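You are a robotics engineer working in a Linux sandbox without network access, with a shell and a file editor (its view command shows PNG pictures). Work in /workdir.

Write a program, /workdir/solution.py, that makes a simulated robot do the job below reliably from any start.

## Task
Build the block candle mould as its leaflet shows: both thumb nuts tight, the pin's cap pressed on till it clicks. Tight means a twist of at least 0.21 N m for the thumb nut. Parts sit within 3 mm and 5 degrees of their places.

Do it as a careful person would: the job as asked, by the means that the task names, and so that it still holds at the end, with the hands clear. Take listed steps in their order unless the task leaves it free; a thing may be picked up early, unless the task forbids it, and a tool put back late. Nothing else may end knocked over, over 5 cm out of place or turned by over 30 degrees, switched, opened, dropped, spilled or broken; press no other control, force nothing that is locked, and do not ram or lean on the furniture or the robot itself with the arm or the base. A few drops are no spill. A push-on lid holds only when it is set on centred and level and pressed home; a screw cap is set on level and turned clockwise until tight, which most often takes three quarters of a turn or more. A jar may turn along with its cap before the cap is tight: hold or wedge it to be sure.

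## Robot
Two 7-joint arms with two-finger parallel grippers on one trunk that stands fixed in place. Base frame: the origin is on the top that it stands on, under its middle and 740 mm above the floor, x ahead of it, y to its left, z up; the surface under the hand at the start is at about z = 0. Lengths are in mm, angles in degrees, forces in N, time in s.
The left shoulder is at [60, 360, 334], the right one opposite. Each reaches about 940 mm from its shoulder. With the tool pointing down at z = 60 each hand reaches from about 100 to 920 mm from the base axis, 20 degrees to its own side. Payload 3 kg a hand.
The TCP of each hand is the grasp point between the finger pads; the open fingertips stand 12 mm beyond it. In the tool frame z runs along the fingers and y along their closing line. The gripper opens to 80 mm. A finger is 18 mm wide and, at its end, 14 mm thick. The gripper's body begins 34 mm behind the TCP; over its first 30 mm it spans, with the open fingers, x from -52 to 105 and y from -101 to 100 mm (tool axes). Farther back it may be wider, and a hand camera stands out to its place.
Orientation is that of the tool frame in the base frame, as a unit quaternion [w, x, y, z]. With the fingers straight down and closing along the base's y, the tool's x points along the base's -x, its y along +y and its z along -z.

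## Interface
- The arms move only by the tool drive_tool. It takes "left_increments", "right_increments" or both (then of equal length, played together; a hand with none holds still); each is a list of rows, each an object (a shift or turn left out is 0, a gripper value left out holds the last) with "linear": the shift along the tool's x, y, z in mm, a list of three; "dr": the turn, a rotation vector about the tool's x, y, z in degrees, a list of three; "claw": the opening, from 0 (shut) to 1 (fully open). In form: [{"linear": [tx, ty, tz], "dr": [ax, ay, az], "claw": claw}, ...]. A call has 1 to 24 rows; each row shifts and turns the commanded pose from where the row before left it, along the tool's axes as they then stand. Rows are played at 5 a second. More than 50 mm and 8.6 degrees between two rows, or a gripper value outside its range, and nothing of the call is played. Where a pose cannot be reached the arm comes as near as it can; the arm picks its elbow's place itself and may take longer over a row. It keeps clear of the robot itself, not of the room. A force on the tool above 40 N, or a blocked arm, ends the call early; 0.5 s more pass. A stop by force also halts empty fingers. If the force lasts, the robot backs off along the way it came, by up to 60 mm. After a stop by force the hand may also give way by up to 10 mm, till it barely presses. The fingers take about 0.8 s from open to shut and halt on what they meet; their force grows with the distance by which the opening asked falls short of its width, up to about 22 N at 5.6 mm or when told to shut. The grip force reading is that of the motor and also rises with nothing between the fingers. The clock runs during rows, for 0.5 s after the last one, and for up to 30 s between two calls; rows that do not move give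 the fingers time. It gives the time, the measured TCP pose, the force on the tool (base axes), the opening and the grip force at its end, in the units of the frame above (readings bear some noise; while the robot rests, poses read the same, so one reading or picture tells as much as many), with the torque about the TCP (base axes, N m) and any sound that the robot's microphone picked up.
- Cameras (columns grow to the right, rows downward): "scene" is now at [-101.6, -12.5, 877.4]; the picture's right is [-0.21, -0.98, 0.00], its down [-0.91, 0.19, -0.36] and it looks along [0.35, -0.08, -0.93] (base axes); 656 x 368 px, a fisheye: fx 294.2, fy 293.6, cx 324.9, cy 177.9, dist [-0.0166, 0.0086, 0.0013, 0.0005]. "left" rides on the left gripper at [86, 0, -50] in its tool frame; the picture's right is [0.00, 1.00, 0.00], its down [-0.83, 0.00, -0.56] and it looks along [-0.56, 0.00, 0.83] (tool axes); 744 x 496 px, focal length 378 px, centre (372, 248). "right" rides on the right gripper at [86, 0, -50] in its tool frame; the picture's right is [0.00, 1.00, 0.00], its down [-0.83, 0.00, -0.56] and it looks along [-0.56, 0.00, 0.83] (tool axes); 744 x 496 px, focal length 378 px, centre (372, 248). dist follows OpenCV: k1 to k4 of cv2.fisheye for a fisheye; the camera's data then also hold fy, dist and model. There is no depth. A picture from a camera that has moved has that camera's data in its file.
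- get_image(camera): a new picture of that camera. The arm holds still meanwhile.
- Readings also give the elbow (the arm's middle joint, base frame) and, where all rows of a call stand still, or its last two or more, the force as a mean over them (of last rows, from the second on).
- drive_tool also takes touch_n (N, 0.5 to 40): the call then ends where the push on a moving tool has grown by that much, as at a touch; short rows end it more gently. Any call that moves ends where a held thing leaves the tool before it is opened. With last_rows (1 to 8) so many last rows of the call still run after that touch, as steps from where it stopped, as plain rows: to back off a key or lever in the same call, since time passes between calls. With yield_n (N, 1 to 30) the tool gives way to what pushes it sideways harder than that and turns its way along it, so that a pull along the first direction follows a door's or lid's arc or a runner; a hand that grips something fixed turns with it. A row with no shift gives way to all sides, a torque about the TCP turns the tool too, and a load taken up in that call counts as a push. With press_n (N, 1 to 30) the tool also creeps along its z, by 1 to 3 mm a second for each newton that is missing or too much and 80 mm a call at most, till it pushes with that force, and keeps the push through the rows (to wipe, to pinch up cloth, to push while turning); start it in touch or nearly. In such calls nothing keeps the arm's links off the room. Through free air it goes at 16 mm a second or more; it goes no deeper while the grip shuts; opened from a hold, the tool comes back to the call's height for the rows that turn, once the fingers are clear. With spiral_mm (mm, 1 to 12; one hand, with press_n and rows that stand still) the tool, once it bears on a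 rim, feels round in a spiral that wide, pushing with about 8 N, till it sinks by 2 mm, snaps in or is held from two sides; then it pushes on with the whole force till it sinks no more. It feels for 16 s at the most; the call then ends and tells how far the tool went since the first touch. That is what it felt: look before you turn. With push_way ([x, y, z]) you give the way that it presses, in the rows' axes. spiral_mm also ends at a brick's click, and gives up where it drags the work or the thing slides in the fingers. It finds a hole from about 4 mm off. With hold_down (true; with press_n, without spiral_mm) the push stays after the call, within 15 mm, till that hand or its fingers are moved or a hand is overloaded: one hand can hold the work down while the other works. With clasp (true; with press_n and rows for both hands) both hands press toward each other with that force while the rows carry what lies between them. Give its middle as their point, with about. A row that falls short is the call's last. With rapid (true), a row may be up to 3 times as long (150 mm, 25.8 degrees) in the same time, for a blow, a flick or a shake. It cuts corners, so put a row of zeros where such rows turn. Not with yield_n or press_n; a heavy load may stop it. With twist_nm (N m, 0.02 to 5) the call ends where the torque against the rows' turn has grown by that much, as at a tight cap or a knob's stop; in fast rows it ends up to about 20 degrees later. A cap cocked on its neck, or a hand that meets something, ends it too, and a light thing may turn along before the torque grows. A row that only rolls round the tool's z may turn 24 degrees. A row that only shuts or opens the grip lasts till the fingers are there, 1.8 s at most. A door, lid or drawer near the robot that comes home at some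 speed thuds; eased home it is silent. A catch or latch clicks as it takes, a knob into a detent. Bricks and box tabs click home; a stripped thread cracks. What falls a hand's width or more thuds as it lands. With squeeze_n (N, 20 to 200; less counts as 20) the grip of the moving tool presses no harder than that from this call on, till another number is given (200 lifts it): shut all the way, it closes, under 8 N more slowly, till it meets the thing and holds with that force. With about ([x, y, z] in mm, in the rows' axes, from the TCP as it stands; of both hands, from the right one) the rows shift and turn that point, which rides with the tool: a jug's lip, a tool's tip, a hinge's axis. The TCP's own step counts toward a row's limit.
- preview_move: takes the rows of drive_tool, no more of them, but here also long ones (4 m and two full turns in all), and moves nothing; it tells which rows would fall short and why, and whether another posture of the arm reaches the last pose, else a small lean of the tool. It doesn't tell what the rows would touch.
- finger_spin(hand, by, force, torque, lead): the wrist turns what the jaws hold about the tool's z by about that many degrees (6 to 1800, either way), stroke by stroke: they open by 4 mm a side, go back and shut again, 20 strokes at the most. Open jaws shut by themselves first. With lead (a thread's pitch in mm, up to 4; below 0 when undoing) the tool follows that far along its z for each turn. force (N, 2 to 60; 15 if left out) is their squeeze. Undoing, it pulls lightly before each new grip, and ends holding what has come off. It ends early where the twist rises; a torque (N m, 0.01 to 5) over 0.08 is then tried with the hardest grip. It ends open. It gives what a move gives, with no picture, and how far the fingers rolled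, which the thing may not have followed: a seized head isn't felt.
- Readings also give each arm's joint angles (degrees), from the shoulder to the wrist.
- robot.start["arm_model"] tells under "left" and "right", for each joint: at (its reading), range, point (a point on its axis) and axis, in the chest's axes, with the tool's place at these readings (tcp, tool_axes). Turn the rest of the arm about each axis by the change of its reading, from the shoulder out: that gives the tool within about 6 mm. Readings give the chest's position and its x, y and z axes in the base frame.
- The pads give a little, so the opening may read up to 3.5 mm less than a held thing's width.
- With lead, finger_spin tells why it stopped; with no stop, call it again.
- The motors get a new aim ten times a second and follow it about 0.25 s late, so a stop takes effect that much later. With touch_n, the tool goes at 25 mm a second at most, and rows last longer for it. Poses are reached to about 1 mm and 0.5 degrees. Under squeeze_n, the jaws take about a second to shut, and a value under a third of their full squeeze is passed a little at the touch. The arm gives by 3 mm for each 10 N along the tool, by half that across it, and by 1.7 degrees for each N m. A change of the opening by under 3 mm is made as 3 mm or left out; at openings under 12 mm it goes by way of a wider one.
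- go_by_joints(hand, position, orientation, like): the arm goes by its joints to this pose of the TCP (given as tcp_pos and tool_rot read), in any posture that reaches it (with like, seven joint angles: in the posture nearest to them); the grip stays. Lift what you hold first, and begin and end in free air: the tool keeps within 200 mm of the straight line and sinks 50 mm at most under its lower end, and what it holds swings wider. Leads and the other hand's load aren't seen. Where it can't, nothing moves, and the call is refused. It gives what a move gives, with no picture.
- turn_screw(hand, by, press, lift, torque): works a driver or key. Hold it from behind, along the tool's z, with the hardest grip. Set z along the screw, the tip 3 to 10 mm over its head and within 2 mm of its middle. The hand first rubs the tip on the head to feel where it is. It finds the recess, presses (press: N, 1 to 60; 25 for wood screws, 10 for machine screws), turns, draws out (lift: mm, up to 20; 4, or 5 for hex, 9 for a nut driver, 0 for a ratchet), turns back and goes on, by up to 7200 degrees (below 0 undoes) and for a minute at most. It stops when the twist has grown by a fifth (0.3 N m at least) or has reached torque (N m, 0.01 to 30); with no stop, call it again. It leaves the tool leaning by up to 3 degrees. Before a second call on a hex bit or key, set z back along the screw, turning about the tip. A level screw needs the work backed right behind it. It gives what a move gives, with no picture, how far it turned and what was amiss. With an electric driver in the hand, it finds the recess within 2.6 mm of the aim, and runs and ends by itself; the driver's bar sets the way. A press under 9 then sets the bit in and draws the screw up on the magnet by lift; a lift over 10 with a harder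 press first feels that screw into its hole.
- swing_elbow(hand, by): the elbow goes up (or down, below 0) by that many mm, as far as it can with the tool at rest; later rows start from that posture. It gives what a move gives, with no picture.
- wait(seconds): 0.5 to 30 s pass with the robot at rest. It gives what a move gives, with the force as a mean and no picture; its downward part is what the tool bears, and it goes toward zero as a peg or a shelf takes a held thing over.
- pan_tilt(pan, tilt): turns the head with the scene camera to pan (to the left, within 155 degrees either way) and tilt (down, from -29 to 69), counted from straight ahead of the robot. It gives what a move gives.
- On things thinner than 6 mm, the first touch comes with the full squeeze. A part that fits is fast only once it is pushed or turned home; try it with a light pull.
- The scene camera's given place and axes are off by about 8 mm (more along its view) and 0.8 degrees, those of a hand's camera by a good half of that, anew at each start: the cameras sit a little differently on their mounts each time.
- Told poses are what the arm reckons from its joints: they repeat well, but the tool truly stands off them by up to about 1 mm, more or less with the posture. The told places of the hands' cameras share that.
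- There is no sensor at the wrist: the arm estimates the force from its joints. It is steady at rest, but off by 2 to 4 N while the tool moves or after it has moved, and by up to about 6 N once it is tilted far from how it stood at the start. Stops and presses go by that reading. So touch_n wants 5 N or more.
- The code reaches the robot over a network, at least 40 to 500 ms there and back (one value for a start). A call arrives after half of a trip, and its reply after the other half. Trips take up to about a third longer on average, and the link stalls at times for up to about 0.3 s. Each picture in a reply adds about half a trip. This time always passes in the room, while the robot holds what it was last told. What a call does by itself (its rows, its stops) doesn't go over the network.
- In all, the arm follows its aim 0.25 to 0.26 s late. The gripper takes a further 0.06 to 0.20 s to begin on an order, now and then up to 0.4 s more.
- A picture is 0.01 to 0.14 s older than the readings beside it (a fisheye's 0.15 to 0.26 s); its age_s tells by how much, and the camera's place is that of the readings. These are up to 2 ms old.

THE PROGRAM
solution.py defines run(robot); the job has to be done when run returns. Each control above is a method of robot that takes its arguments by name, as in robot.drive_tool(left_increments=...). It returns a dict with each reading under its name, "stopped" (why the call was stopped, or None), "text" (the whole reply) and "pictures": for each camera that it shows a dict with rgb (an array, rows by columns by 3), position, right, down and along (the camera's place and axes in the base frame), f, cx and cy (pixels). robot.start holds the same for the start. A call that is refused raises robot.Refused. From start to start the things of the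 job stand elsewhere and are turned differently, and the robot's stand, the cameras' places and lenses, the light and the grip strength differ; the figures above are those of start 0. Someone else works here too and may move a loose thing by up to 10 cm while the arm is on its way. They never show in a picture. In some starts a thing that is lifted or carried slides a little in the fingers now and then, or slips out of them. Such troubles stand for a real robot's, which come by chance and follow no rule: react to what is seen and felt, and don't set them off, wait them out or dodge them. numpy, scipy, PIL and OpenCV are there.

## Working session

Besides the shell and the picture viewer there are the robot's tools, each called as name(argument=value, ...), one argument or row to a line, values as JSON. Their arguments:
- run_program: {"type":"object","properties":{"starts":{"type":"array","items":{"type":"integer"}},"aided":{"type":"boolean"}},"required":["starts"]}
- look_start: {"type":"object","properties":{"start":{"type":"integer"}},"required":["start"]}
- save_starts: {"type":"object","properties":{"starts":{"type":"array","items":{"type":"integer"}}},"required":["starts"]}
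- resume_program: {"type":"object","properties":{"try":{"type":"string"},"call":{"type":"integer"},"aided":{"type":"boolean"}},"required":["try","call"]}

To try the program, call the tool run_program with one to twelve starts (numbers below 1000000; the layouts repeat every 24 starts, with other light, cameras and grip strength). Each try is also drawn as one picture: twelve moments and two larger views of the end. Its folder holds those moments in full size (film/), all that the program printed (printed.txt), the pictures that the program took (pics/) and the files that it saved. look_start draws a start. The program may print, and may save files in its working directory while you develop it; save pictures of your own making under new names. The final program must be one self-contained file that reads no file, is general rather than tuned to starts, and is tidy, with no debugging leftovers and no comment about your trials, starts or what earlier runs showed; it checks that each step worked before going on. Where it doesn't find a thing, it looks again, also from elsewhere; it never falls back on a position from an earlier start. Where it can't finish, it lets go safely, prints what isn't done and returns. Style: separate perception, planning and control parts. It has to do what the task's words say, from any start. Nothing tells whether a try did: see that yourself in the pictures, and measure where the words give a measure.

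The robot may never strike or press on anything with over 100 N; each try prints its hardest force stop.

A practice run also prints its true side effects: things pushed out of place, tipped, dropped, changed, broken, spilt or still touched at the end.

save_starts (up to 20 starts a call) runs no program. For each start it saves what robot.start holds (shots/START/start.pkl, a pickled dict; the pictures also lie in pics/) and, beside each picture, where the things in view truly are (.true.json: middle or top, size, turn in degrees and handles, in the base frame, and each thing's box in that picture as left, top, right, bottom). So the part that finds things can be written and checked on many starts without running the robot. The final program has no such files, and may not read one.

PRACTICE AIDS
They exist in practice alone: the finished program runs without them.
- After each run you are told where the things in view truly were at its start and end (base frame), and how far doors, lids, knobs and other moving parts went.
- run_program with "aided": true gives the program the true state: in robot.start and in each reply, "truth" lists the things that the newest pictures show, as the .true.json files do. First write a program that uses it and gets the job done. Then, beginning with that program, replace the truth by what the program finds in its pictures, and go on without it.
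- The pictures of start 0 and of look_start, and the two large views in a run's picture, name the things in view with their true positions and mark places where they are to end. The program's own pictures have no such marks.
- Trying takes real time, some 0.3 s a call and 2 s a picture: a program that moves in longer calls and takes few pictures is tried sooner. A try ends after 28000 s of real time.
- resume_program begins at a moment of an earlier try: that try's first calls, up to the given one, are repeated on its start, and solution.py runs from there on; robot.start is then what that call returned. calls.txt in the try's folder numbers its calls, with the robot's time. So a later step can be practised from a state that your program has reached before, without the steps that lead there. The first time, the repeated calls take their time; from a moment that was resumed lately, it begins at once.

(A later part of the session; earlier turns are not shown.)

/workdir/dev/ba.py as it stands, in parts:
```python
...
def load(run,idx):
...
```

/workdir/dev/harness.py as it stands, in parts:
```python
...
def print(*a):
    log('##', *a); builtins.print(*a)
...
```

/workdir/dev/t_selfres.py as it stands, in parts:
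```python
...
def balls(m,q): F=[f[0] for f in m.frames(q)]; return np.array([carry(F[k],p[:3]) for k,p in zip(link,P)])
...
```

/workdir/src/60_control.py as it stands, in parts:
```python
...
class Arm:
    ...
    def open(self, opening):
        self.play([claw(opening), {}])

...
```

```bash
cd /workdir; cat src/80_job.py; cat dev/mk.py dev/m_short.py dev/m_all.py dev/sum.sh dev/world.py dev/t_plan.py; ls dev
```

```text
# ================================================================================================
# The job
# ================================================================================================

TIGHT = 0.21  # N m
GRIP_PUSH = 23.0  # the hardest push on the cap through the grip; the fingers slip on it beyond that


class Builder:
    """Goes through the leaflet's steps, checks each, and tries again where one did not work."""

    def __init__(self, robot, start):
        self.link, self.scene, self.arms = Link(robot), Scene(), {}
        for side in ARM_COSTS:
            model = ArmModel(start['arm_model'][side], np.array(start['chest position']))
            told_mount = inverse(tool_pose(start, side)) @ camera_pose(start['pictures'][side])
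            self.arms[side] = Arm(self.link, side, model, told_mount)
        self.planner = Planner(self.scene, {side: arm.model for side, arm in self.arms.items()})
        self.pilot = Pilot(self.arms, self.planner)
        self.lookout = Lookout(self.scene, self.planner, self.pilot)
        self.seats = []

    @property
    def grip(self):
        return next((arm.grip for arm in self.arms.values() if arm.grip), None)

    def build(self):
        if not self.seats:
            self.pilot.begin()
            self.lookout.survey()
            self.seats = leaflet_steps(self.scene.all_of(BASE)[0])
            checkpoint(self, 'survey')
        if not self.seats[0].part:
            self.persist(self.clear_the_way)
        for seat in self.seats:
            while not seat.part:
                self.persist(self.advance, seat)
                checkpoint(self, self.seats.index(seat))
            if seat.kind in (NUT, CAP) and not seat.fast:
                self.persist(self.tighten if seat.kind is NUT else self.push_home, seat)
                checkpoint(self, f't{self.seats.index(seat)}')
        self.pilot.park()

    def persist(self, action, *arguments):
        """Tries something till it works. A refused way is planned anew; other trouble calls for a look round."""
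        patience = 6.0
        while True:
            try:
                return action(*arguments)
            except Trouble as trouble:
                print(f'Trouble: {trouble}.')
                patience -= 0.3 if isinstance(trouble, Refusal) else 1
                if patience < 0:
                    raise
                if not isinstance(trouble, Refusal):
                    self.recover()

    def recover(self):
        arm = self.pilot.working
        if arm.grip and abs(arm.opening - arm.grip.opening) > 3:
            print(f'The {arm.grip.thing.kind.name} is no longer in the fingers.')
            arm.grip.thing.put(upright(*arm.tool[:2, 3]))
            self.scene.things.append(arm.grip.thing)
            arm.grip = None
        self.pilot.leave()
        self.lookout.look_round()

    def clear_the_way(self):
        """Moves the small parts that the mould would shut in, or that lie too near the robot for their last move."""
        for kind in (NUT, CAP):
            seats = [seat for seat in self.seats if seat.kind is kind]
            filled = self.seats[:self.seats.index(seats[0])]
            for thing in [self.grip.thing] if self.grip else self.scene.all_of(kind):
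                if thing.kind is kind and (self.grip or not self.planner.direct(thing, seats, None, filled)):
                    move = self.planner.relay(thing, seats, self.grip, filled)
                    if move:
                        self.carry_out(move)

    def advance(self, seat):
        """Makes the next move toward having a seat filled."""
        loose = [thing for thing in self.scene.all_of(seat.kind) if all(thing is not seat.part for seat in self.seats)]
        move = self.planner.move([self.grip.thing] if self.grip else loose, [seat], self.grip)
        if move is None:
            raise Trouble(f'neither arm has a way to take the {seat.kind.name} to its place')
        self.carry_out(move)

    def carry_out(self, move):
        log('MOVE', move.thing.kind.name, move.bring.side, 'at', move.hold.pose[:3, 3], 'lean', round(tilt_of(move.hold.pose @ FINGERS_DOWN)),
            'drop', move.drop, 'cost', round(move.cost, 1), 'to', move.seat.pose[:3, 3], move.seat.on and move.seat.on.kind.name)
        arm = self.ready(move.bring.side)
        if not arm.grip:
            self.fetch(arm, move)
            if arm.grip.hold is not move.hold:
                return self.carry_out(self.planner.move([move.thing], [move.seat], arm.grip) or move)
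        self.pilot.enter(move.bring)
        if move.seat.on:
            self.fit_in(arm, move)
        else:
            self.set_down(arm, move)
        self.let_go(arm, move)

    def ready(self, side):
        """An arm, with its camera calibrated on the nearer of the large things."""
        arm = self.arms[side]
        if not arm.calibrated:
            large = self.scene.all_of(BASE) + self.scene.all_of(RACK)
            self.lookout.calibrate(arm, min(large, key=lambda thing: apart(thing.pose, shift(*arm.model.shoulder))))
        return arm

    def come_down(self, arm, route, thing):
        """Takes the open hand down a route to a thing, and follows the thing in pictures on the way."""
        planned, views = inverse(thing.pose), []
        for pose in (route.above, route.lifted, route.work):
            views.append(arm.look())
            self.lookout.confirm(views, thing)
            aim = shift(*(thing.pose @ planned @ pose)[:3, 3] - pose[:3, 3]) @ pose
            if thing.kind.period:
                aim = turned_like(aim, yaw_of(thing.pose @ planned))
            if pose is route.work:
                arm.glide(aim, pace=4, touch_n=9)
            else:
                arm.glide(aim)
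        return views

    def fetch(self, arm, move):
        thing = move.thing
        arm.open(opening_for(move.hold, True))
        self.pilot.enter(move.fetch)
        self.come_down(arm, move.fetch, thing)
        arm.shut()
        log('  gripped', arm.opening)
        if abs(arm.opening - move.hold.width + 1.3) > 2.8:
            width = arm.opening
            arm.open(opening_for(move.hold, True))
            raise Trouble(f'the fingers closed to {width:.0f} mm on the {thing.kind.name}')
        arm.grip = Grip(arm.side, thing, move.hold, inverse(arm.tool) @ thing.pose, arm.opening)
        self.scene.things.remove(thing)
        self.pilot.leave()
        arm.look()

    def hover(self, arm, move):
        """Brings a part over its seat by sight. Gives the tool's pose with the part in the seat."""
        seat, route, views = move.seat, move.bring, []

        def home():
            pose = arm.grip.pose
            if not seat.kind.period:
                pose = pose @ turn(z=yaw_of(inverse(route.work @ pose) @ seat.pose @ move.twin))
            return seat.mouth @ move.twin @ inverse(pose)

        for height in (None, seat.depth + 15, seat.depth + 6, 0):
            views = [*views[-2:], arm.look()]
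            self.lookout.confirm(views, seat.on, *(guide.part for guide in seat.guides))
            if height != 0:
                arm.glide(route.above if height is None else shift(z=height) @ home(), pace=12 if height is None else 6)
        return home()

    def fit_in(self, arm, move):
        """Leads a part into its seat, feeling for the way in if it is held up, and down to its place."""
        seat, home, clicks = move.seat, self.hover(arm, move), self.link.clicks
        corners, level = seat.kind.shape.corners, home[2, 3]
        foot = carry(arm.grip.pose, corners[corners[:, 2] < 4.5] * bool(seat.kind.period))
        arm.glide(shift(z=seat.depth + 1.5) @ home, pace=2)
        arm.approach(shift(z=seat.depth + 1.5) @ home, foot)
        self.probe(arm, level + max(seat.depth - 4.5, -0.5), 3.5 if seat.kind is CAP else 2.5, home)
        if seat.kind is BAR:  # it has taken the pin's tip, and now goes over the studs
            over_studs = seat.pose @ inverse(seat.mouth) @ home
            arm.drive(between(arm.tool, shift(z=arm.tool[2, 3] - level) @ over_studs, 1))
            self.probe(arm, level + seat.depth - 10.5, 2.5, home)
        arm.sink(level + (move.drop or -3), 3, touch_n=7)
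        left = arm.tool[2, 3] - level - move.drop
        log('  down', round(left, 1))
        if left > (3.5 if seat.kind is CAP else 2):
            raise Trouble(f'the {seat.kind.name} stopped {left:.0f} mm above its place')
        if seat.kind is CAP:
            if self.link.clicks == clicks:
                arm.press(level - 2.5, GRIP_PUSH)
            seat.fast = self.link.clicks > clicks

    @staticmethod
    def probe(arm, height, reach, home):
        """Takes a part through the mouth of its seat, and feels round for it if the part is held up."""
        short = arm.sink(height)
        log('  probe short', round(short, 1))
        if short > 1.8:
            arm.feel(reach, 8)
            log('  SPIRAL', as_step(inverse(home) @ arm.tool))

    def set_down(self, arm, move):
        route = move.bring
        arm.glide(route.above)
        arm.glide(route.lifted)
        arm.sink(route.work[2, 3] - 1, 3, touch_n=7)

    def let_go(self, arm, move):
        """Leaves a part in its seat, and checks from two heights how it sits there."""
        thing, seat = move.thing, move.seat
        arm.open(opening_for(move.hold, False))
        arm.grip = None
        thing.put(seat.mouth @ move.twin, seat.on)
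        self.scene.things.append(thing)
        self.pilot.leave('above')
        views = [arm.look()]
        self.pilot.leave()
        self.lookout.confirm([arm.look(), *views], thing)
        off = inverse(seat.pose @ move.twin) @ thing.pose
        log('  sits', as_step(off))
        if seat.on and (np.linalg.norm(off[:3, 3]) > (3.8 if seat.kind is CAP else 2.8) or tilt_of(off) > 4):
            raise Trouble(f'the {thing.kind.name} sits {np.linalg.norm(off[:3, 3]):.0f} mm and {tilt_of(off):.0f} degrees off')
        seat.part = thing

    def reach(self, seat, place, choices, turning=False):
        """Takes a hand to a part that is built in. Gives the arm, its opening and its latest pictures."""
        hold, route = self.planner.access(seat.part, place, choices, turning)
        log('ACCESS', route.side, round(tilt_of(hold.pose @ FINGERS_DOWN)), round(route.cost, 1))
        arm, opening = self.ready(route.side), opening_for(hold, False) if hold.width else 0
        arm.open(opening)
        self.pilot.enter(route, stroke_poses(place, route.work)[4::4] if turning else ())
        return arm, opening, self.come_down(arm, route, seat.on)

    def tighten(self, seat):
        """Screws down a nut that sits on its stud, and checks its twist and its height."""
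        arm, opening, views = self.reach(seat, shift(z=-THREAD) @ seat.pose, NUT.holds, turning=True)
        gap = self.lookout.gauge(views, seat.part, shift(z=-THREAD) @ seat.pose, THREAD)
        felt = Wrench(arm, seat.pose, opening).tighten(gap, TIGHT + 0.04)
        self.pilot.leave('above')
        gap = self.lookout.gauge([arm.look()], seat.part, shift(z=-THREAD) @ seat.pose, THREAD)
        self.pilot.leave()
        if gap > 2 or not felt:
            raise Trouble(f'a nut stands {gap:.1f} mm over the bar and {"took" if felt else "did not take"} its twist')
        seat.fast = True

    def push_home(self, seat):
        """Presses with the shut fingers on a cap that sits on the pin, till it clicks."""
        clicks = self.link.clicks
        arm, _, _ = self.reach(seat, seat.part.pose, CAP_PUSHES)
        level = arm.tool[2, 3] - 4
        arm.sink(level - 1)
        arm.press(level - 4, 36)
        self.pilot.leave()
        seat.fast = self.link.clicks > clicks
        if not seat.fast:
            raise Trouble('the cap did not click')


def run(robot):
    Builder(robot, robot.start).build()
"""mk.py main_file [run_dir checkpoint_tag] : builds a dev solution.py"""
import sys,glob,pickle,base64,zlib
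src=''.join(open(f).read() for f in sorted(glob.glob('/workdir/src/*.py')))
res,call='',0
if len(sys.argv)>2:
    raw=open(f'{sys.argv[2]}/cp_{sys.argv[3]}.pkl','rb').read(); res=base64.b64encode(zlib.compress(raw)).decode(); call=pickle.loads(raw)['call']; print('resume',sys.argv[2].split('/')[-1],'call',call)
open('/workdir/solution.py','w').write(src+f'\n\nRESUME={res!r}\nRESUME_CALL={call}\n'+open('/workdir/dev/harness.py').read()+open(sys.argv[1]).read())
def _short(self, gap, twist):
    self.stroke(); return True
Wrench.tighten = _short
_gauge = Lookout.gauge
def _g(self, *a):
    _gauge(self, *a); return 0
Lookout.gauge = _g
def dev_main(b, st):
    b.build()
def dev_main(b, st):
    b.build()
#!/bin/bash
# sum.sh run_prefix : one line per move, only with anything unusual
for d in /workdir/runs/$1*; do echo "== $(basename $d)"; python3 - $d/log.txt <<'P'
import sys,re
out=[];cur=None
for l in open(sys.argv[1]):
    l=re.sub(r' +',' ',l.rstrip()).replace('[ ','[').replace(' ]',']')
    if l.startswith('MOVE '):
        m=re.match(r'MOVE (.*) (left|right) at .* lean (\d+) drop (\d+) cost ([\d.]+) to .* (\w+)$',l)
        out.append(f"{m[1][:4]}:{m[2][0]}{m[3] if m[3]!='0' else ''}{'d'+m[4] if m[4]!='0' else ''}({float(m[5]):.0f}){'' if m[6]=='base' else '>'+m[6]}")
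    elif l.startswith(' probe'):
        if float(l.split()[-1])>1.3: out.append('p'+l.split()[-1])
    elif l.startswith(' down'):
        if abs(float(l.split()[-1]))>1.5: out.append('dn'+l.split()[-1])
    elif l.startswith((' sits',' SLID',' SPIRAL',' MOVED')):
        v=[float(x) for x in re.search(r'\[(.*)\]',l)[1].split()]
        if max(map(abs,v))>1.5 or 'SPIRAL' in l: out.append(l.split('[')[0].strip()+str([round(x,1) for x in v]).replace(',',''))
    elif l.startswith('## Trouble') and 'fall short' in l: out.append('REF')
    elif l.startswith(('##','cpu')): out.append('{'+l[:110].replace('## ','')+'}')
    elif l.startswith('ACCESS'): out.append('A:'+l[7]+''.join(l.split()[2:3]))
print(' '.join(out))
P
done
exec(open('/workdir/dev/env.py').read())
LL=pickle.load(open('/workdir/dev/layouts.pkl','rb'))
def world(s):
    L=LL[s]; S=Scene(); st=pickle.load(open(f'/workdir/shots/{s}/start.pkl','rb'))
    M={h:ArmModel(st['arm_model'][h],np.array(st['chest position'])) for h in('left','right')}
    for n,k in {'mould base':BASE,'top frame':FRAME,'centring bar':BAR,'mould pad':PAD,'thumb nut':NUT,'pin cap':CAP}.items():
        for e in L[n]: S.things.append(Thing(k,upright(*e[:2],0,e[3])@k.rests[0]))
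    for e in L['mould leaflet']+L.get('puzzle leaflet',[(L['mould leaflet'][0][0],L['mould leaflet'][0][1]+560,0,-90)]): S.things.append(Thing(LEAFLET,upright(*e[:2],0,e[3])@shift(y=-96)@LEAFLET.rests[0]))
    P=np.array(L['corner post']); rack=Thing(RACK,upright(*P[:,:2].mean(0),0,P[0,3])@shift(26.5,-78.5)); S.things.append(rack)
    for i,sl in enumerate(rack_slots(rack)):
        if i<5 or i in(5,7,10,12): S.things.append(Thing(sl.kind,sl.place,rack))
    S.table=Table([mkview(pickle.load(open(rundir(s)+f'/{o}.pkl','rb'))[0]) for o in('o1','o2')])
    return S,Planner(S,M)
def pitch_of(hold): return round(np.degrees(np.arcsin(np.clip(-hold.pose[2,0],-1,1))))
KINDS = {k.name: k for k in (BASE, RACK, REST, LEAFLET, PAD, PIN, POST, FLUTED_WALL, SMOOTH_WALL, FRAME, BAR, NUT, CAP)}
def fromcp(d,tag):
    st=pickle.load(open(glob.glob(f'/workdir/runs/{d}*')[0]+f'/cp_{tag}.pkl','rb')); S=Scene(); s0=st['start']
    S.things=[Thing(KINDS[n],p) for n,p,_ in st['things']]
    for t,(_,_,on) in zip(S.things,st['things']): t.on=None if on is None else S.things[on]
    S.table=Table.__new__(Table); S.table._room=st['room'].astype(float)
    return S,Planner(S,{h:ArmModel(s0['arm_model'][h],np.array(s0['chest position'])) for h in('left','right')})
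exec(open('/workdir/dev/world.py').read())
def show(m): return f'{m.bring.side[0]}{-pitch_of(m.hold) or ""}'+(f'd{m.drop}' if m.drop else '')+f'({m.cost:.0f})'
def acc(P,*a):
    try: r=P.access(*a); return f'{r[1].side[0]}{-pitch_of(r[0])}({r[1].cost:.0f})'
    except Trouble: return 'NONE'
for s in map(int,sys.argv[1:]):
    S,P=world(s); base=S.all_of(BASE)[0]; row=f'{s:2d}'; t=time.time(); steps=leaflet_steps(base)
    for kind in (NUT,CAP):
        seats=[x for x in steps if x.kind is kind]; filled=steps[:steps.index(seats[0])]
        for th in S.all_of(kind):
            if not P.direct(th,seats,None,filled):
                m=P.relay(th,seats,None,filled); row+=f' early {kind.name}:'+(show(m) if m else 'NONE')
                if m: th.put(m.seat.pose@m.twin)
    for seat in steps:
        ths=[x for x in S.all_of(seat.kind) if x.on is not base]; row+=f' {seat.kind.name[:2]}:'
        for k in range(3):
            m=P.move(ths[:1] if seat.kind is POST else ths,[seat])
            if not m: row+='NONE'; th=ths[0]; break
            row+=show(m); th=m.thing
            if m.seat is seat: break
            th.put(m.seat.pose@m.twin,m.seat.on); row+='>'
        th.place,th.on=seat.place,base
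        if seat.kind is NUT:
            row+="+"+acc(P,th,shift(z=-THREAD)@seat.pose,NUT.holds,True)
        if seat.kind is CAP: row+='+'+acc(P,th,seat.pose,CAP_PUSHES)
    print(row,round(time.time()-t),flush=True)
ba.py
base0.py
dims.py
env.py
ev.py
harness.py
lay.py
layouts.pkl
lg.sh
m_all.py
m_cap.py
m_near.py
m_null.py
m_nut.py
m_nut2.py
m_self.py
m_servo.py
m_short.py
m_steps.py
m_survey.py
m_tw.py
meas.py
meas2.py
meas3.py
mk.py
mont.py
p_lay.py
p_over.py
p_self.py
sub.py
sum.sh
t_find.py
t_fit.py
t_frames.py
t_inhand.py
t_kin.py
t_plan.py
t_reach.py
t_self.py
t_selffit.py
t_selfres.py
t_tab.py
tr.py
world.py
```

```bash
cd /workdir; cat dev/harness.py dev/env.py dev/t_self.py dev/t_selffit.py dev/t_selfres.py dev/m_self.py dev/sub.py dev/ev.py; ls runs | tail -30
```

```text
# ---- dev harness ----
import pickle, base64, time, traceback, builtins, zlib
np.set_printoptions(linewidth=200, suppress=True, precision=2)
_LOG = open('log.txt', 'w'); _EV = []; _N = [RESUME_CALL]
KINDS = {k.name: k for k in (BASE, RACK, REST, LEAFLET, PAD, PIN, POST, FLUTED_WALL, SMOOTH_WALL, FRAME, BAR, NUT, CAP)}
def log(*a):
    builtins.print(*a, file=_LOG, flush=True)
def print(*a):
    log('##', *a); builtins.print(*a)
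_call = Link.call
def _logged(self, name, **kw):
    try:
        r = _call(self, name, **kw)
    except Trouble as t:
        log('REFUSED', name, kw, t); raise
    _N[0] += 1
    side = kw.get('hand') or kw.get('camera') or ('left' if 'left_increments' in kw else 'right')
    if 'clock' in r:
        rows = kw.get(side + '_increments', [])
        opts = {k: v for k, v in kw.items() if 'increments' not in k and k not in ('position', 'orientation', 'like', 'hand')}
        T = tool_pose(r, side); tilt = as_step(T @ FINGERS_DOWN)
        log(_N[0], f"{r['clock']:.0f}s", name[:5], side[0], len(rows), opts or '', 'p', np.array(r[side + '_tcp_pos']), 'z', T[:2, 2].round(3), 'F', np.array(r[side + '_wrist_force']), 'M', np.array(r[side + '_ft_torque']),
            'w', r[side + '_gripper_width'], np.round(r[side + '_joint angles']).astype(int) if len(rows) > 6 or name[0] == 'g' else '', r['stopped'] or '', ' | '.join(l for l in r['text'].split('\n') if not l.startswith(('left_', 'right_', 'clock', 'chest', 'head', 'truth', 'left joints', 'right joints')))[:400])
    elif name == 'get_image':
        log(_N[0], 'image', side)
    else:
        log(_N[0], name, r['text'][:200])
    _TRUTH.extend((_N[0], t) for t in r.get('truth', []))
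    return r
_TRUTH = []
Link.call = _logged
_init = View.__init__
def _numbered(v, *a):
    _init(v, *a); v.number = _N[0]
    cv2.imwrite(f'v{v.number}.png', v.rgb[:, :, ::-1].astype(np.uint8))
View.__init__ = _numbered
_track = track
def track(views, shape, pose, slack, blockers, pivot=None):
    seen = _track(views, shape, pose, slack, blockers, pivot)
    name = next((k.name for k in KINDS.values() if k.shape is shape), '?')
    log('   track', len(_EV), name, [v.number for v in views], 'd', as_step(inverse(pose) @ seen.pose).round(2), 'z', round(seen.pose[2, 3], 1), 'sup', round(seen.support, 2), seen.points)
    _EV.append(dict(name=name, views=[(v.number, (v.focal, *(v.centre + 0.5)), v.tool, v.mount, v.opening) for v in views], prior=pose, slack=slack, pivot=pivot, pose=seen.pose, support=seen.support, blockers=list(blockers), fronts=[v.in_front for v in views]))
    return seen
def checkpoint(b, tag):
    things = b.scene.things
    if b.grip or b.pilot.route: return
    st = dict(things=[(t.kind.name, t.place, None if t.on is None else things.index(t.on)) for t in things],
              arms={s: (a.mount, a.calibrated) for s, a in b.arms.items()}, working=b.pilot.working.side, start=b._start, call=_N[0],
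              room=b.scene.table._room.astype(np.uint8), strangers=b.scene.strangers.astype(np.int16),
              seats=[(things.index(s.part) if s.part else None, s.fast) for s in b.seats])
    pickle.dump(st, open(f'cp_{tag}.pkl', 'wb')); log('=== checkpoint', tag, 'call', _N[0])
def run(robot):
    st = pickle.loads(zlib.decompress(base64.b64decode(RESUME))) if RESUME else None
    start = st['start'] if st else {k: v for k, v in robot.start.items()}
    b = Builder(robot, start)
    b._start = {k: v for k, v in start.items() if k not in ('pictures', 'truth')}
    b._start['pictures'] = {c: {k: v for k, v in p.items() if k != 'rgb'} for c, p in start['pictures'].items()}
    t0 = time.process_time()
    try:
        if st:
            if 'clock' not in robot.start: b.link.call('wait', seconds=0.5)
            b.scene.things = [Thing(KINDS[n], p) for n, p, _ in st['things']]
            for t, (_, _, on) in zip(b.scene.things, st['things']): t.on = None if on is None else b.scene.things[on]
            for s, (m, c) in st['arms'].items(): b.arms[s].mount, b.arms[s].calibrated = m, c
            b.pilot.working = b.arms[st['working']]
            b.scene.table = Table.__new__(Table); b.scene.table._room = st['room'].astype(float)
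            b.scene.strangers = st.get('strangers', b.scene.strangers).astype(float)
            base = b.scene.all_of(BASE)[0]; b.seats = leaflet_steps(base)
            for seat, (k, tight) in zip(b.seats, st.get('seats', [])): seat.part, seat.fast = None if k is None else b.scene.things[k], tight
            if 'seats' not in st:
                for seat in b.seats: seat.part = next((t for t in b.scene.all_of(seat.kind) if t.on is base and apart(t.pose, seat.pose) < 8), None)
            for seat in b.seats:
                if seat.part and seat.kind is PIN: seat.part.put(seat.pose, base)
        dev_main(b, st)
        print('FINISHED')
    except Exception:
        log(traceback.format_exc()); print(traceback.format_exc()[-400:])
    finally:
        pickle.dump(dict(ev=_EV, truth=_TRUTH), open('events.pkl', 'wb')); log('cpu', time.process_time() - t0)
import glob,pickle,time,json,sys
for f in sorted(glob.glob('/workdir/src/*.py')): exec(compile(open(f).read(),f,'exec'))
exec(open('/workdir/dev/lay.py').read())
np.set_printoptions(linewidth=200,suppress=True,precision=2)
def cam_of(p):
    T=np.eye(4); T[:3,:3]=Rotation.from_matrix(np.c_[p['right'],p['down'],p['along']]).as_matrix(); T[:3,3]=p['position']; return T
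NOM=shift(86,0,-50); NOM[:3,:3]=np.array([[0,1,0],[-.829,0,-.559],[-.559,0,.829]]).T
def mkview(r,corr=np.zeros(6),opening=80):
    p=list(r['pictures'].values())[0]; return View(p,cam_of(p)@inverse(NOM),NOM@nudge(corr),opening)
def draw(view,items,scale=1,crop=None,blockers=(),gain=1.2):
    """items: (shape,pose); crop=(world point, half size px)"""
    if crop is None: M=np.array([[scale,0,(scale-1)/2],[0,scale,(scale-1)/2]],float); size=(int(744*scale),int(496*scale))
    else:
        c=view.pixels(np.array(crop[0],float)); h=crop[1]; M=np.array([[scale,0,-(c[0]-h)*scale],[0,scale,-(c[1]-h)*scale]]); size=(int(2*h*scale),)*2
    im=cv2.warpAffine(np.clip(view.rgb[:,:,::-1]*gain,0,255).astype(np.uint8),M,size,flags=cv2.INTER_CUBIC)
    for (sh,pose),col in zip(items,itertools.cycle([(0,0,255),(0,255,0),(255,0,0),(0,255,255),(255,0,255)])):
        P,_=view.outline(sh,pose,blockers)
        for p in view.pixels(carry(pose,P))@M[:,:2].T+M[:,2]: cv2.circle(im,(int(p[0]*16),int(p[1]*16)),12,col,-1,cv2.LINE_AA,4)
    return np.ascontiguousarray(im[::-1,::-1])
def grid(ims,cols,out='/workdir/tmp/m.png'):
    h=max(i.shape[0] for i in ims); w=max(i.shape[1] for i in ims)
    ims=[cv2.copyMakeBorder(i,0,h-i.shape[0],0,w-i.shape[1],0) for i in ims]; ims+=[ims[0]*0]*(-len(ims)%cols)
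    cv2.imwrite(out,np.vstack([np.hstack(ims[i:i+cols]) for i in range(0,len(ims),cols)]))
def log(*a): pass
exec(open('/workdir/dev/env.py').read())
import re,collections
S=[];C=collections.Counter()
for f in glob.glob('/workdir/runs/035*/self.pkl'):
    D=pickle.load(open(f,'rb')); st=D['start']
    M={h:ArmModel(st['arm_model'][h],np.array(st['chest position'])) for h in('left','right')}
    for d in D['data']:
        if 'refused' in d: C['gate '+d['text'][-50:]]+=1; continue
        model=M[d['side']]; way=[d['tool'],*d['poses']]
        m=re.search(r'\(row (\d): ([^;]*); short by ([\d.]+) mm and ([\d.]+)',d['text'])
        C[d['side']+' '+(m[2] if m else 'ok')]+=1
        poses=[];rowof=[];left=[]
        for k in range(2):
            b=between(way[k],way[k+1],3); poses+=b; rowof+=[k+1]*len(b); left+=[np.linalg.norm(p[:3,3]-way[k+1][:3,3]) for p in b]
        chain=model.follow(d['q'][None],poses)[:,0]; rowof,left=np.array(rowof),np.array(left)
        n=len(poses) if not m else int(((rowof<int(m[1]))|((rowof==int(m[1]))&(left>=float(m[3])))).sum())
        ok=np.cumprod(np.nan_to_num(model.slack(chain).min(axis=1))>8).astype(bool)
        S.append(dict(side=d['side'],chain=chain[:min(n+3,ok.sum())],n=n,hit=m[2] if m and n<ok.sum() else None,other=d['other'],short=float(m[3]) if m else 0,row=int(m[1]) if m else 0,L=left[rowof==int(m[1])][0] if m else 0))
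pickle.dump((S,st),open('/workdir/tmp/self.pkl','wb'))
print(C)
G=collections.defaultdict(list)
for s in S:
    if s['hit'] and 'meet' in s['hit']:
        m=M[s['side']]; o=M['left' if s['side']=='right' else 'right']; b=m.balls(s['chain'][max(s['n']-1,0)])[0]
        best=(1e9,)
        for name,c,r,lk in(('own',b,m.RADII,m.LINK_OF),('other',o.balls(s['other'])[0],m.RADII,m.LINK_OF),('mast',m.MAST[:,:3],m.MAST[:,3],np.arange(len(m.MAST))//3)):
            g=np.linalg.norm(b[:,None]-c,axis=2)-m.RADII[:,None]-r
            if name=='own': g[~(((m.LINK_OF[:,None]>=6)&(lk<=2))|((m.LINK_OF[:,None]==5)&(lk<=1)))]=1e9
            g[m.LINK_OF<3]=1e9
            i,j=np.unravel_index(g.argmin(),g.shape)
            if g[i,j]<best[0]: best=(g[i,j],name,int(m.LINK_OF[i]),int(lk[j]))
        G[(s['hit'][-9:],*best[1:])].append(best[0])
for k,v in sorted(G.items()): print(k,len(v),np.percentile(v,[0,10,50,90,100]).round())
print(sorted(round(s['L']-s['short']) for s in S if s['row']==2)[::8])
exec(open('/workdir/dev/env.py').read())
S,st=pickle.load(open('/workdir/tmp/self.pkl','rb'))
M={h:ArmModel(st['arm_model'][h],np.array(st['chest position'])) for h in('left','right')}
B=[list(b) for b in ArmModel.BALLS]
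B[0]+=[(-150,0,-300,55),(0,0,-200,60),(50,0,-320,50)]
B[7]+=[(97,0,-85,18),(0,0,-170,45),(0,0,-100,40)]
B[6]+=[(88,0,-50,44),(88,50,0,40)]
MAST=[(-30,0,30,58),(15,0,95,34),(-30,0,95,34),(0,40,20,40),(0,-40,20,40),*((-45-0.09*z,0,110+z,26) for z in range(0,700,50)),(-130,0,880,90)]
link=np.concatenate([[k]*len(b) for k,b in enumerate(B)]); P0=np.array([x for b in B for x in b]+MAST,float); nA=len(link)
rows=[]
for si,s in enumerate(S):
    ch=s['chain']; hit=s['hit'] and 'meet' in s['hit']; n=min(s['n'],len(ch))
    if n<2: continue
    m=M[s['side']]; o=M['left' if s['side']=='right' else 'right']
    of=np.array([f[0] for f in o.frames(s['other'])])
    idx=[n-1] if hit else []
    free=np.arange(max(n-3 if hit else n,1))
    b=m.balls(ch[free]); g=np.minimum(m.own_gap(b),m.gap_to_arm(b,o.balls(s['other'])))
    pick=[i for i in {free[-1],free[g.argmin()],free[max(len(free)-8,0)]} if g[i]<70]
    for i,c in [(i,1) for i in idx]+[(i,0) for i in pick]:
        rows.append((np.array([f[0] for f in m.frames(ch[i])]),of,c,si,1 if c and 'other' in s['hit'] else 0))
F=np.array([r[0] for r in rows]); OF=np.array([r[1] for r in rows]); hit=np.array([r[2] for r in rows])>0; oth=np.array([r[4] for r in rows])>0
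mov=np.where(link>=5)[0]; own=np.where(link<=2)[0]; ot=np.where(link<=3)[0]; ms=np.arange(nA,len(P0))
tgt=np.r_[own,ot,ms]; kind=np.r_[[0]*len(own),[1]*len(ot),[2]*len(ms)]
RM,TM=F[:,link[mov]][...,:3,:3],F[:,link[mov]][...,:3,3]
FT=np.concatenate([F[:,link[own]],OF[:,link[ot]],np.broadcast_to(np.eye(4),(len(F),len(ms),4,4))],axis=1); RT,TT=FT[...,:3,:3],FT[...,:3,3]
ban=np.zeros((len(mov),len(tgt))); ban[np.ix_(link[mov]==5,np.where((kind==0))[0][link[own]==2])]=1e3
def gaps(P):
    a=np.einsum('nmij,mj->nmi',RM,P[mov,:3])+TM; b=np.einsum('nmij,mj->nmi',RT,P[tgt,:3])+TT
    d2=(a*a).sum(2)[:,:,None]+(b*b).sum(2)[:,None]-2*a@b.transpose(0,2,1); d=np.sqrt(np.maximum(d2,1))
    return a,b,d,d-P[mov,3][:,None]-P[tgt,3]+ban
P=P0.copy(); P[mov,3]+=7; P[tgt,3]+=7; P0=P.copy(); m1=0;m2=0
train=np.array([r[3]%4!=0 for r in rows]) if len(sys.argv)>1 else np.ones(len(rows),bool)
for it in range(500):
    a,b,d,g=gaps(P); gm=g.min(axis=(1,2)); T=max(1,8-it/40)
    w=np.exp(-np.minimum((g-gm[:,None,None])/T,30)); w/=w.sum(axis=(1,2),keepdims=True)
    r=np.where(hit,gm,np.minimum(gm,0)); sc=max(4,25-it/10); dl=r/(1+(r/sc)**2)/sc*np.where(hit,1,0.5)*train
    w*=dl[:,None,None]; wd=w/d
    ga=wd.sum(2)[...,None]*a-wd@b; gb=wd.sum(1)[...,None]*b-wd.transpose(0,2,1)@a
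    G=np.zeros_like(P)
    G[mov,:3]+=np.einsum('nmij,nmi->mj',RM,ga); G[mov,3]-=w.sum((0,2))
    np.add.at(G[:,:3],tgt,np.einsum('nmij,nmi->mj',RT,gb)); np.add.at(G[:,3],tgt,-w.sum((0,1)))
    G+=(P-P0)/30**2*8
    m1=0.9*m1+0.1*G; m2=0.99*m2+0.01*G*G; P-=(0.8 if it<350 else 0.2)*m1/(np.sqrt(m2/(1-0.99**(it+1)))+0.05)
a,b,d,g=gaps(P); gm=g.min(axis=(1,2)); i,j=np.unravel_index(g.reshape(len(g),-1).argmin(1),g.shape[1:])
import collections; R=collections.defaultdict(list)
for n in range(len(g)):
    if hit[n] and (len(sys.argv)==1 or not train[n]): R[(int(link[mov[i[n]]]),['own','other','mast'][kind[j[n]]],int(link[tgt[j[n]]]) if kind[j[n]]<2 else 0)].append(gm[n])
for k,v in sorted(R.items()): print(k,len(v),np.percentile(v,[0,10,25,50,75,90,100]).round())
print('free',np.percentile(gm[~hit],[1,5,10,25]).round())
pickle.dump((P,link),open('/workdir/tmp/balls.pkl','wb'))
if len(sys.argv)==1:
    use=np.bincount(np.r_[mov[i[hit]],tgt[j[hit]]],minlength=len(P))
    for k in range(9):
        ii=np.where(link==k)[0] if k<8 else ms
        if k not in(3,4): print(k,' '.join(f'{tuple(int(x) for x in P[q].round())}x{use[q]}'.replace(' ','') for q in ii))
exec(open('/workdir/dev/env.py').read())
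S,st=pickle.load(open('/workdir/tmp/self.pkl','rb')); P,link=pickle.load(open('/workdir/tmp/balls.pkl','rb'))
M={h:ArmModel(st['arm_model'][h],np.array(st['chest position'])) for h in('left','right')}
P[np.where(link==1)[0][-1]]=(0,-68,0,66)
def balls(m,q): F=[f[0] for f in m.frames(q)]; return np.array([carry(F[k],p[:3]) for k,p in zip(link,P)])
def show(side,q,other):
    m=M[side]; b=balls(m,q); o=balls(M['left' if side=='right' else 'right'],other); R=P[:len(link),3]; out={}
    g=np.linalg.norm(b[:,None]-b,axis=2)-R[:,None]-R
    for i,j in((7,0),(7,1),(7,2),(7,3),(7,5),(6,0),(6,1),(6,2),(5,0),(5,1),(5,2)): out[f'{i}{j}']=g[np.ix_(link==i,link==j)].min()
    out['o']=(np.linalg.norm(b[:,None]-o,axis=2)-R[:,None]-R)[link>=3].min()
    out['m']=(np.linalg.norm(b[:,None]-P[len(link):,:3],axis=2)-R[:,None]-P[len(link):,3])[link>=5].min()
    out['me']=(np.linalg.norm(b[:,None]-P[len(link):,:3],axis=2)-R[:,None]-P[len(link):,3])[(link>=3)&(link<5)].min()
    return out
pk=np.array([0,-3,0,120,0,60,0.])
def line(side,q,other):
    o=show(side,q,other); return f"{side[0]} {q.round().astype(int)} {M[side].frames(q)[-1][0][:3,3].round().astype(int)} "+' '.join(f'{k}:{v:.0f}' for k,v in o.items() if v<45)
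if __name__=='__main__':
  print(line('right',np.array([-38,79,84,161,-79,105,26.]),pk))
  n=0
  for s in S:
    if s['hit'] and 'meet' in s['hit'] and s['n']>1:
        q=s['chain'][s['n']-1]; o=show(s['side'],q,s['other'])
        if min(v for k,v in o.items() if k not in('75','me'))>12:
            n+=1
            if n%2: print(re.sub(' +',' ',line(s['side'],q,s['other'])) if (re:=__import__('re')) else '',s['hit'][-4:],s['row'])
  print(n)
def dev_main(b, st):
    P, pilot = b.planner, b.pilot
    rng = np.random.default_rng(int(abs(b.link.readings['right_tcp_pos'][0]) * 10))
    pilot.begin()
    data, clutter = [], b.scene.clutter()
    b.scene.strangers = np.concatenate([lattice(20, 300, 700, 0) + [300, -200, 150], lattice(20, 0, 700, 100) + [500, -200, 200]])
    room = b.scene.clutter()
    t_end = time.time() + 1100
    def random_tool(x, y, z, most=50):
        return shift(x, y, z) @ turn(z=rng.uniform(0, 360)) @ turn(y=most * rng.uniform() ** 1.5) @ turn(z=rng.choice([0, 180, rng.uniform(0, 360)])) @ FINGERS_DOWN
    for side, count in (('right', 22), ('left', 8), ('right', 0), ('left', 8), ('right', 0), ('left', 8), ('right', 14)):
        arm, model = b.arms[side], P.models[side]
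        if side == 'right' and count == 0:
            P.parked['right'] = np.array([rng.uniform(-110, -50), rng.uniform(-30, 15), 0, rng.uniform(100, 125), 0, 60, 0])
            P.other_arm['left'] = model.balls(P.parked['right'])
            pilot.travel(arm, P.parked['right'])
        done = 0
        while done < count and time.time() < t_end:
            mode = rng.uniform()
            if (side == 'right' and mode < 0.75) or (side == 'left' and mode < 0.6):
                a, r = np.radians(rng.uniform(-100, 100) if side == 'right' else rng.uniform(-10, 100)), rng.uniform(130, 300)
                x, y = 60 + r * np.cos(a), -360 + r * np.sin(a)
            else:
                x, y = rng.uniform(50, 220), rng.uniform(-250, 120)
            gate = random_tool(x, y, 330)
            qs, strain = P.stances(side, gate, room)
            qs = qs[strain < 3]
            if not len(qs): continue
            q = qs[rng.integers(len(qs))]
            tests = []
            for _ in range(40):
                low = shift(*rng.normal(0, 25, 2), -rng.uniform(0, 320)) @ gate
                low = shift(*low[:3, 3]) @ turn(*rng.normal(0, 7, 3)) @ shift(*-low[:3, 3]) @ low
                aim = np.array([60, -360]) if mode < (0.75 if side == 'right' else 0.6) else np.array([-30, 0])
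                way = unit(aim - low[:2, 3]) @ turn(z=rng.normal(0, 25))[:2, :2]
                end = shift(*(150 * way), rng.uniform(-40, 0) * (low[2, 3] > 50)) @ low
                chain = model.follow(q[None], between(gate, low, 12) + between(low, end, 12))[:, 0]
                ok = np.cumprod(np.nan_to_num(model.slack(chain).min(axis=1)) > 8).astype(bool)
                if ok.sum() > 2 and P.gaps(side, chain[ok], clutter)[:, :2].min() < 10:
                    tests.append((low, end))
                if len(tests) == 8: break
            if len(tests) < 3: continue
            try:
                pilot.travel(arm, q); arm.play([{}])
            except Trouble as t:
                data.append(dict(side=side, refused=q, other=b.arms['left' if side == 'right' else 'right'].reading('joint angles'), text=str(t))); continue
            done += 1
            for poses in tests:
                text = b.link.call('preview_move', **{f'{side}_increments': rows_through([arm.tool, *poses])})['text']
                data.append(dict(side=side, q=arm.reading('joint angles'), tool=arm.tool, poses=poses, text=text, other=b.arms['left' if side == 'right' else 'right'].reading('joint angles')))
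            pickle.dump(dict(data=data, start=b._start), open('self.pkl', 'wb'))
    print(len(data))
def sub(f,a,b):
    import glob
    f=glob.glob(f'/workdir/src/{f}*')[0]
    s=open(f).read(); assert s.count(a)==1,(f,a,s.count(a)); open(f,'w').write(s.replace(a,b))
exec(open('/workdir/dev/env.py').read())
KINDS = {k.name: k for k in (BASE, RACK, REST, LEAFLET, PAD, PIN, POST, FLUTED_WALL, SMOOTH_WALL, FRAME, BAR, NUT, CAP)}
def rd(x): return x if '/' in x else sorted(glob.glob(f'/workdir/runs/{x}*'))[0]
def events(d): return pickle.load(open(rd(d)+'/events.pkl','rb'))['ev']
def evview(d,v):
    n,k,tool,mount,op=v
    if isinstance(k,str):
        f=sorted(glob.glob(f'{rd(d)}/pics/*_{k}.png'))[(n-3)//3][:-4]; j=json.load(open(f+'.json')); j['rgb']=cv2.imread(f+'.png')[:,:,::-1]
    else: j=dict(f=k[0],cx=k[1],cy=k[2],rgb=cv2.imread(f'{rd(d)}/v{n}.png')[:,:,::-1])
    return View(j,tool,mount,op)
if __name__=='__main__' and sys.argv[0].endswith('ev.py'):
    import os; os.system('rm -f /workdir/tmp/m.png')
    # ev.py run scale half  ids(a+b)...
    d=sys.argv[1]; E=events(d); sc=float(sys.argv[2]); h=int(sys.argv[3]); ims=[]
    for a in sys.argv[4:]:
        es=[E[int(i)] for i in a.split('+')]; v=evview(d,es[0]['views'][-1]); e=es[-1]
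        c=e['pose'][:3,3] if e['pivot'] is None else e['pivot'][:3,3]
        ims.append(draw(v,[(KINDS[x['name']].shape,x['pose']) for x in es],sc,(c,h) if h else None,e['blockers'] if len(es)==1 else ()))
    grid(ims,min(len(ims),max(1,int(1600//ims[0].shape[1]))))
018_start2
019_start2
020_start2
021_start2
022_start2
023_start2
024_start2
025_start2
026_start2
027_start2
028_start2
029_start2
030_start2
031_start2
032_start2
033_start24
033_start25
033_start27
033_start29
034_start26
034_start31
034_start32
034_start34
034_start36
034_start37
034_start44
034_start46
035_start0
035_start3
035_start7
```

```bash
cd /workdir; export OMP_NUM_THREADS=1; python3 - <<'P'
import pickle,numpy as np
P,link=pickle.load(open('tmp/balls.pkl','rb'))
for k in range(8): print(k,[tuple(int(x) for x in p.round()) for p in P[:len(link)][link==k]])
print([tuple(int(x) for x in p.round()) for p in P[len(link):]])
P
python3 dev/t_selfres.py
```

```text
0 [(7, 11, -294, 87), (-76, -5, -287, 85), (5, 4, -227, 94), (-150, 0, -300, 62), (0, 0, -200, 67), (61, -15, -330, 59)]
1 [(1, -2, -161, 63), (-6, -25, -119, 65), (-11, -30, -25, 60), (-3, -153, 6, 1)]
2 [(-2, -21, 82, 63), (-4, -41, 47, 68), (1, -102, 23, 63), (3, -160, -2, 61)]
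3 [(4, 4, -102, 60), (43, 37, -45, 67), (83, 55, 0, 63)]
4 [(0, 0, 55, 56), (-40, 35, 30, 56), (-82, 95, 0, 56)]
5 [(16, 27, -243, 33), (-5, -2, -187, 21), (-4, 77, -142, 15), (10, 87, -59, 8), (-16, 76, 3, 13)]
6 [(-16, 4, 12, 31), (31, 20, 11, 41), (85, 30, 2, 54), (88, -8, 3, 53), (66, -16, -32, 30), (75, 52, -2, 52)]
7 [(-12, 4, -142, 43), (-12, 73, -112, 33), (93, 3, -67, 26), (57, -3, -89, 17), (-31, -1, -49, 32), (0, -83, -51, 30), (2, -72, -98, 39), (2, -40, -54, 28), (1, -41, -89, 30), (0, -1, -55, 29), (0, 0, -88, 31), (3, 34, -39, 21), (0, 41, -88, 31), (-1, 80, -52, 32), (14, 91, -83, 18), (-1, -49, 7, 19), (1, 49, 12, 17), (107, -12, -68, 11), (18, 5, -145, 46), (-21, 2, -83, 40)]
[(-29, -10, 26, 53), (1, -1, 76, 28), (-24, -9, 84, 35), (15, 12, 29, 31), (17, -10, 35, 29), (-13, 0, 131, 19), (-27, 2, 177, 23), (-31, 1, 223, 17), (-36, 2, 278, 12), (-58, 2, 326, 20), (-58, 0, 370, 12), (-78, -9, 381, 12), (-90, -17, 480, 18), (-106, 30, 505, 18), (-96, 2, 565, 19), (-83, -4, 618, 34), (-94, 0, 660, 33), (-99, 0, 710, 33), (-103, 0, 760, 33), (-130, 0, 880, 97)]
r [-38  79  84 161 -79 105  26] [ 190 -168   82] 52:32
r [ 38 8 52 140 -9 52 -2] [ 62 64 151] m:17 body 2
r [136 -5 -47 139 -31 42 69] [ 97 139 244] o:14 body 1
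l [ 6 -47 87 149 52 60 -171] [ 85 -24 157] m:15 body 2
l [-80 -35 144 98 14 65 -39] [ 302 -220 184]   arm 1
l [-79 -32 144 99 14 66 -39] [ 284 -219 194] o:39  arm 2
r [132 -13 -37 135 -24 71 -39] [ 79 69 294] m:27 body 2
r [ 17 40 85 116 -29 104 -157] [ 68 59 265] o:16 m:42  arm 1
r [ 18 40 85 117 -29 102 -155] [ 56 62 260] o:18 m:36  arm 1
r [ 75 -77 -87 163 -84 110 -186] [ 313 -432 117] 51:30 body 1
r [ 96 -63 -95 161 -80 110 -174] [ 296 -403 99] 51:41 body 2
r [ 97 78 -115 161 40 118 86] [ 229 -380 243] 71:15 body 2
r [ -16 45 71 163 -76 52 -166] [ 116 -109 35] 52:29 m:19 body 2
r [ 44 -6 42 146 10 70 31] [ 68 -27 186] m:17 body 2
r [ 56 -2 31 141 -35 60 70] [161 55 206] m:44 body 2
l [ 45 -14 47 140 4 57 89] [ 50 -77 261] o:21 m:40 body 1
l [ 46 -7 44 145 6 46 83] [ 65 -70 199] m:37 body 1
l [ 25 -31 58 143 34 59 106] [ 90 -70 278] m:43 body 2
l [ 21 -27 65 150 31 49 107] [110 -40 212] m:40 body 2
l [ 30 -39 53 148 37 57 103] [ 94 -53 298] m:44 body 1
r [143 0 -55 141 8 60 4] [ 55 40 180] m:15 body 2
r [ 122 0 -37 147 0 26 -132] [ 99 112 178] o:39 body 2
r [ 37 -17 48 150 6 5 72] [130 161 311] o:20 body 2
r [ 84 1 2 149 22 42 -147] [ 60 39 139] m:27 body 2
r [ 2 -8 86 134 11 72 -180] [ 56 44 218] m:26 body 2
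l [ 111 -4 -23 147 -12 40 -184] [ 86 -73 181] m:18 body 1
l [ 8 -7 82 148 28 9 -103] [ 104 -150 217]  body 1
l [ 130 -4 -36 128 2 74 -173] [ 17 -78 277]  body 1
l [ 130 -5 -36 129 1 73 -170] [ 21 -77 274]  body 1
l [ 130 -6 -35 129 0 73 -168] [ 16 -81 286]  body 1
r [ 68 43 -137 160 12 110 -18] [ 114 -484 284] 71:20 body 2
59
```

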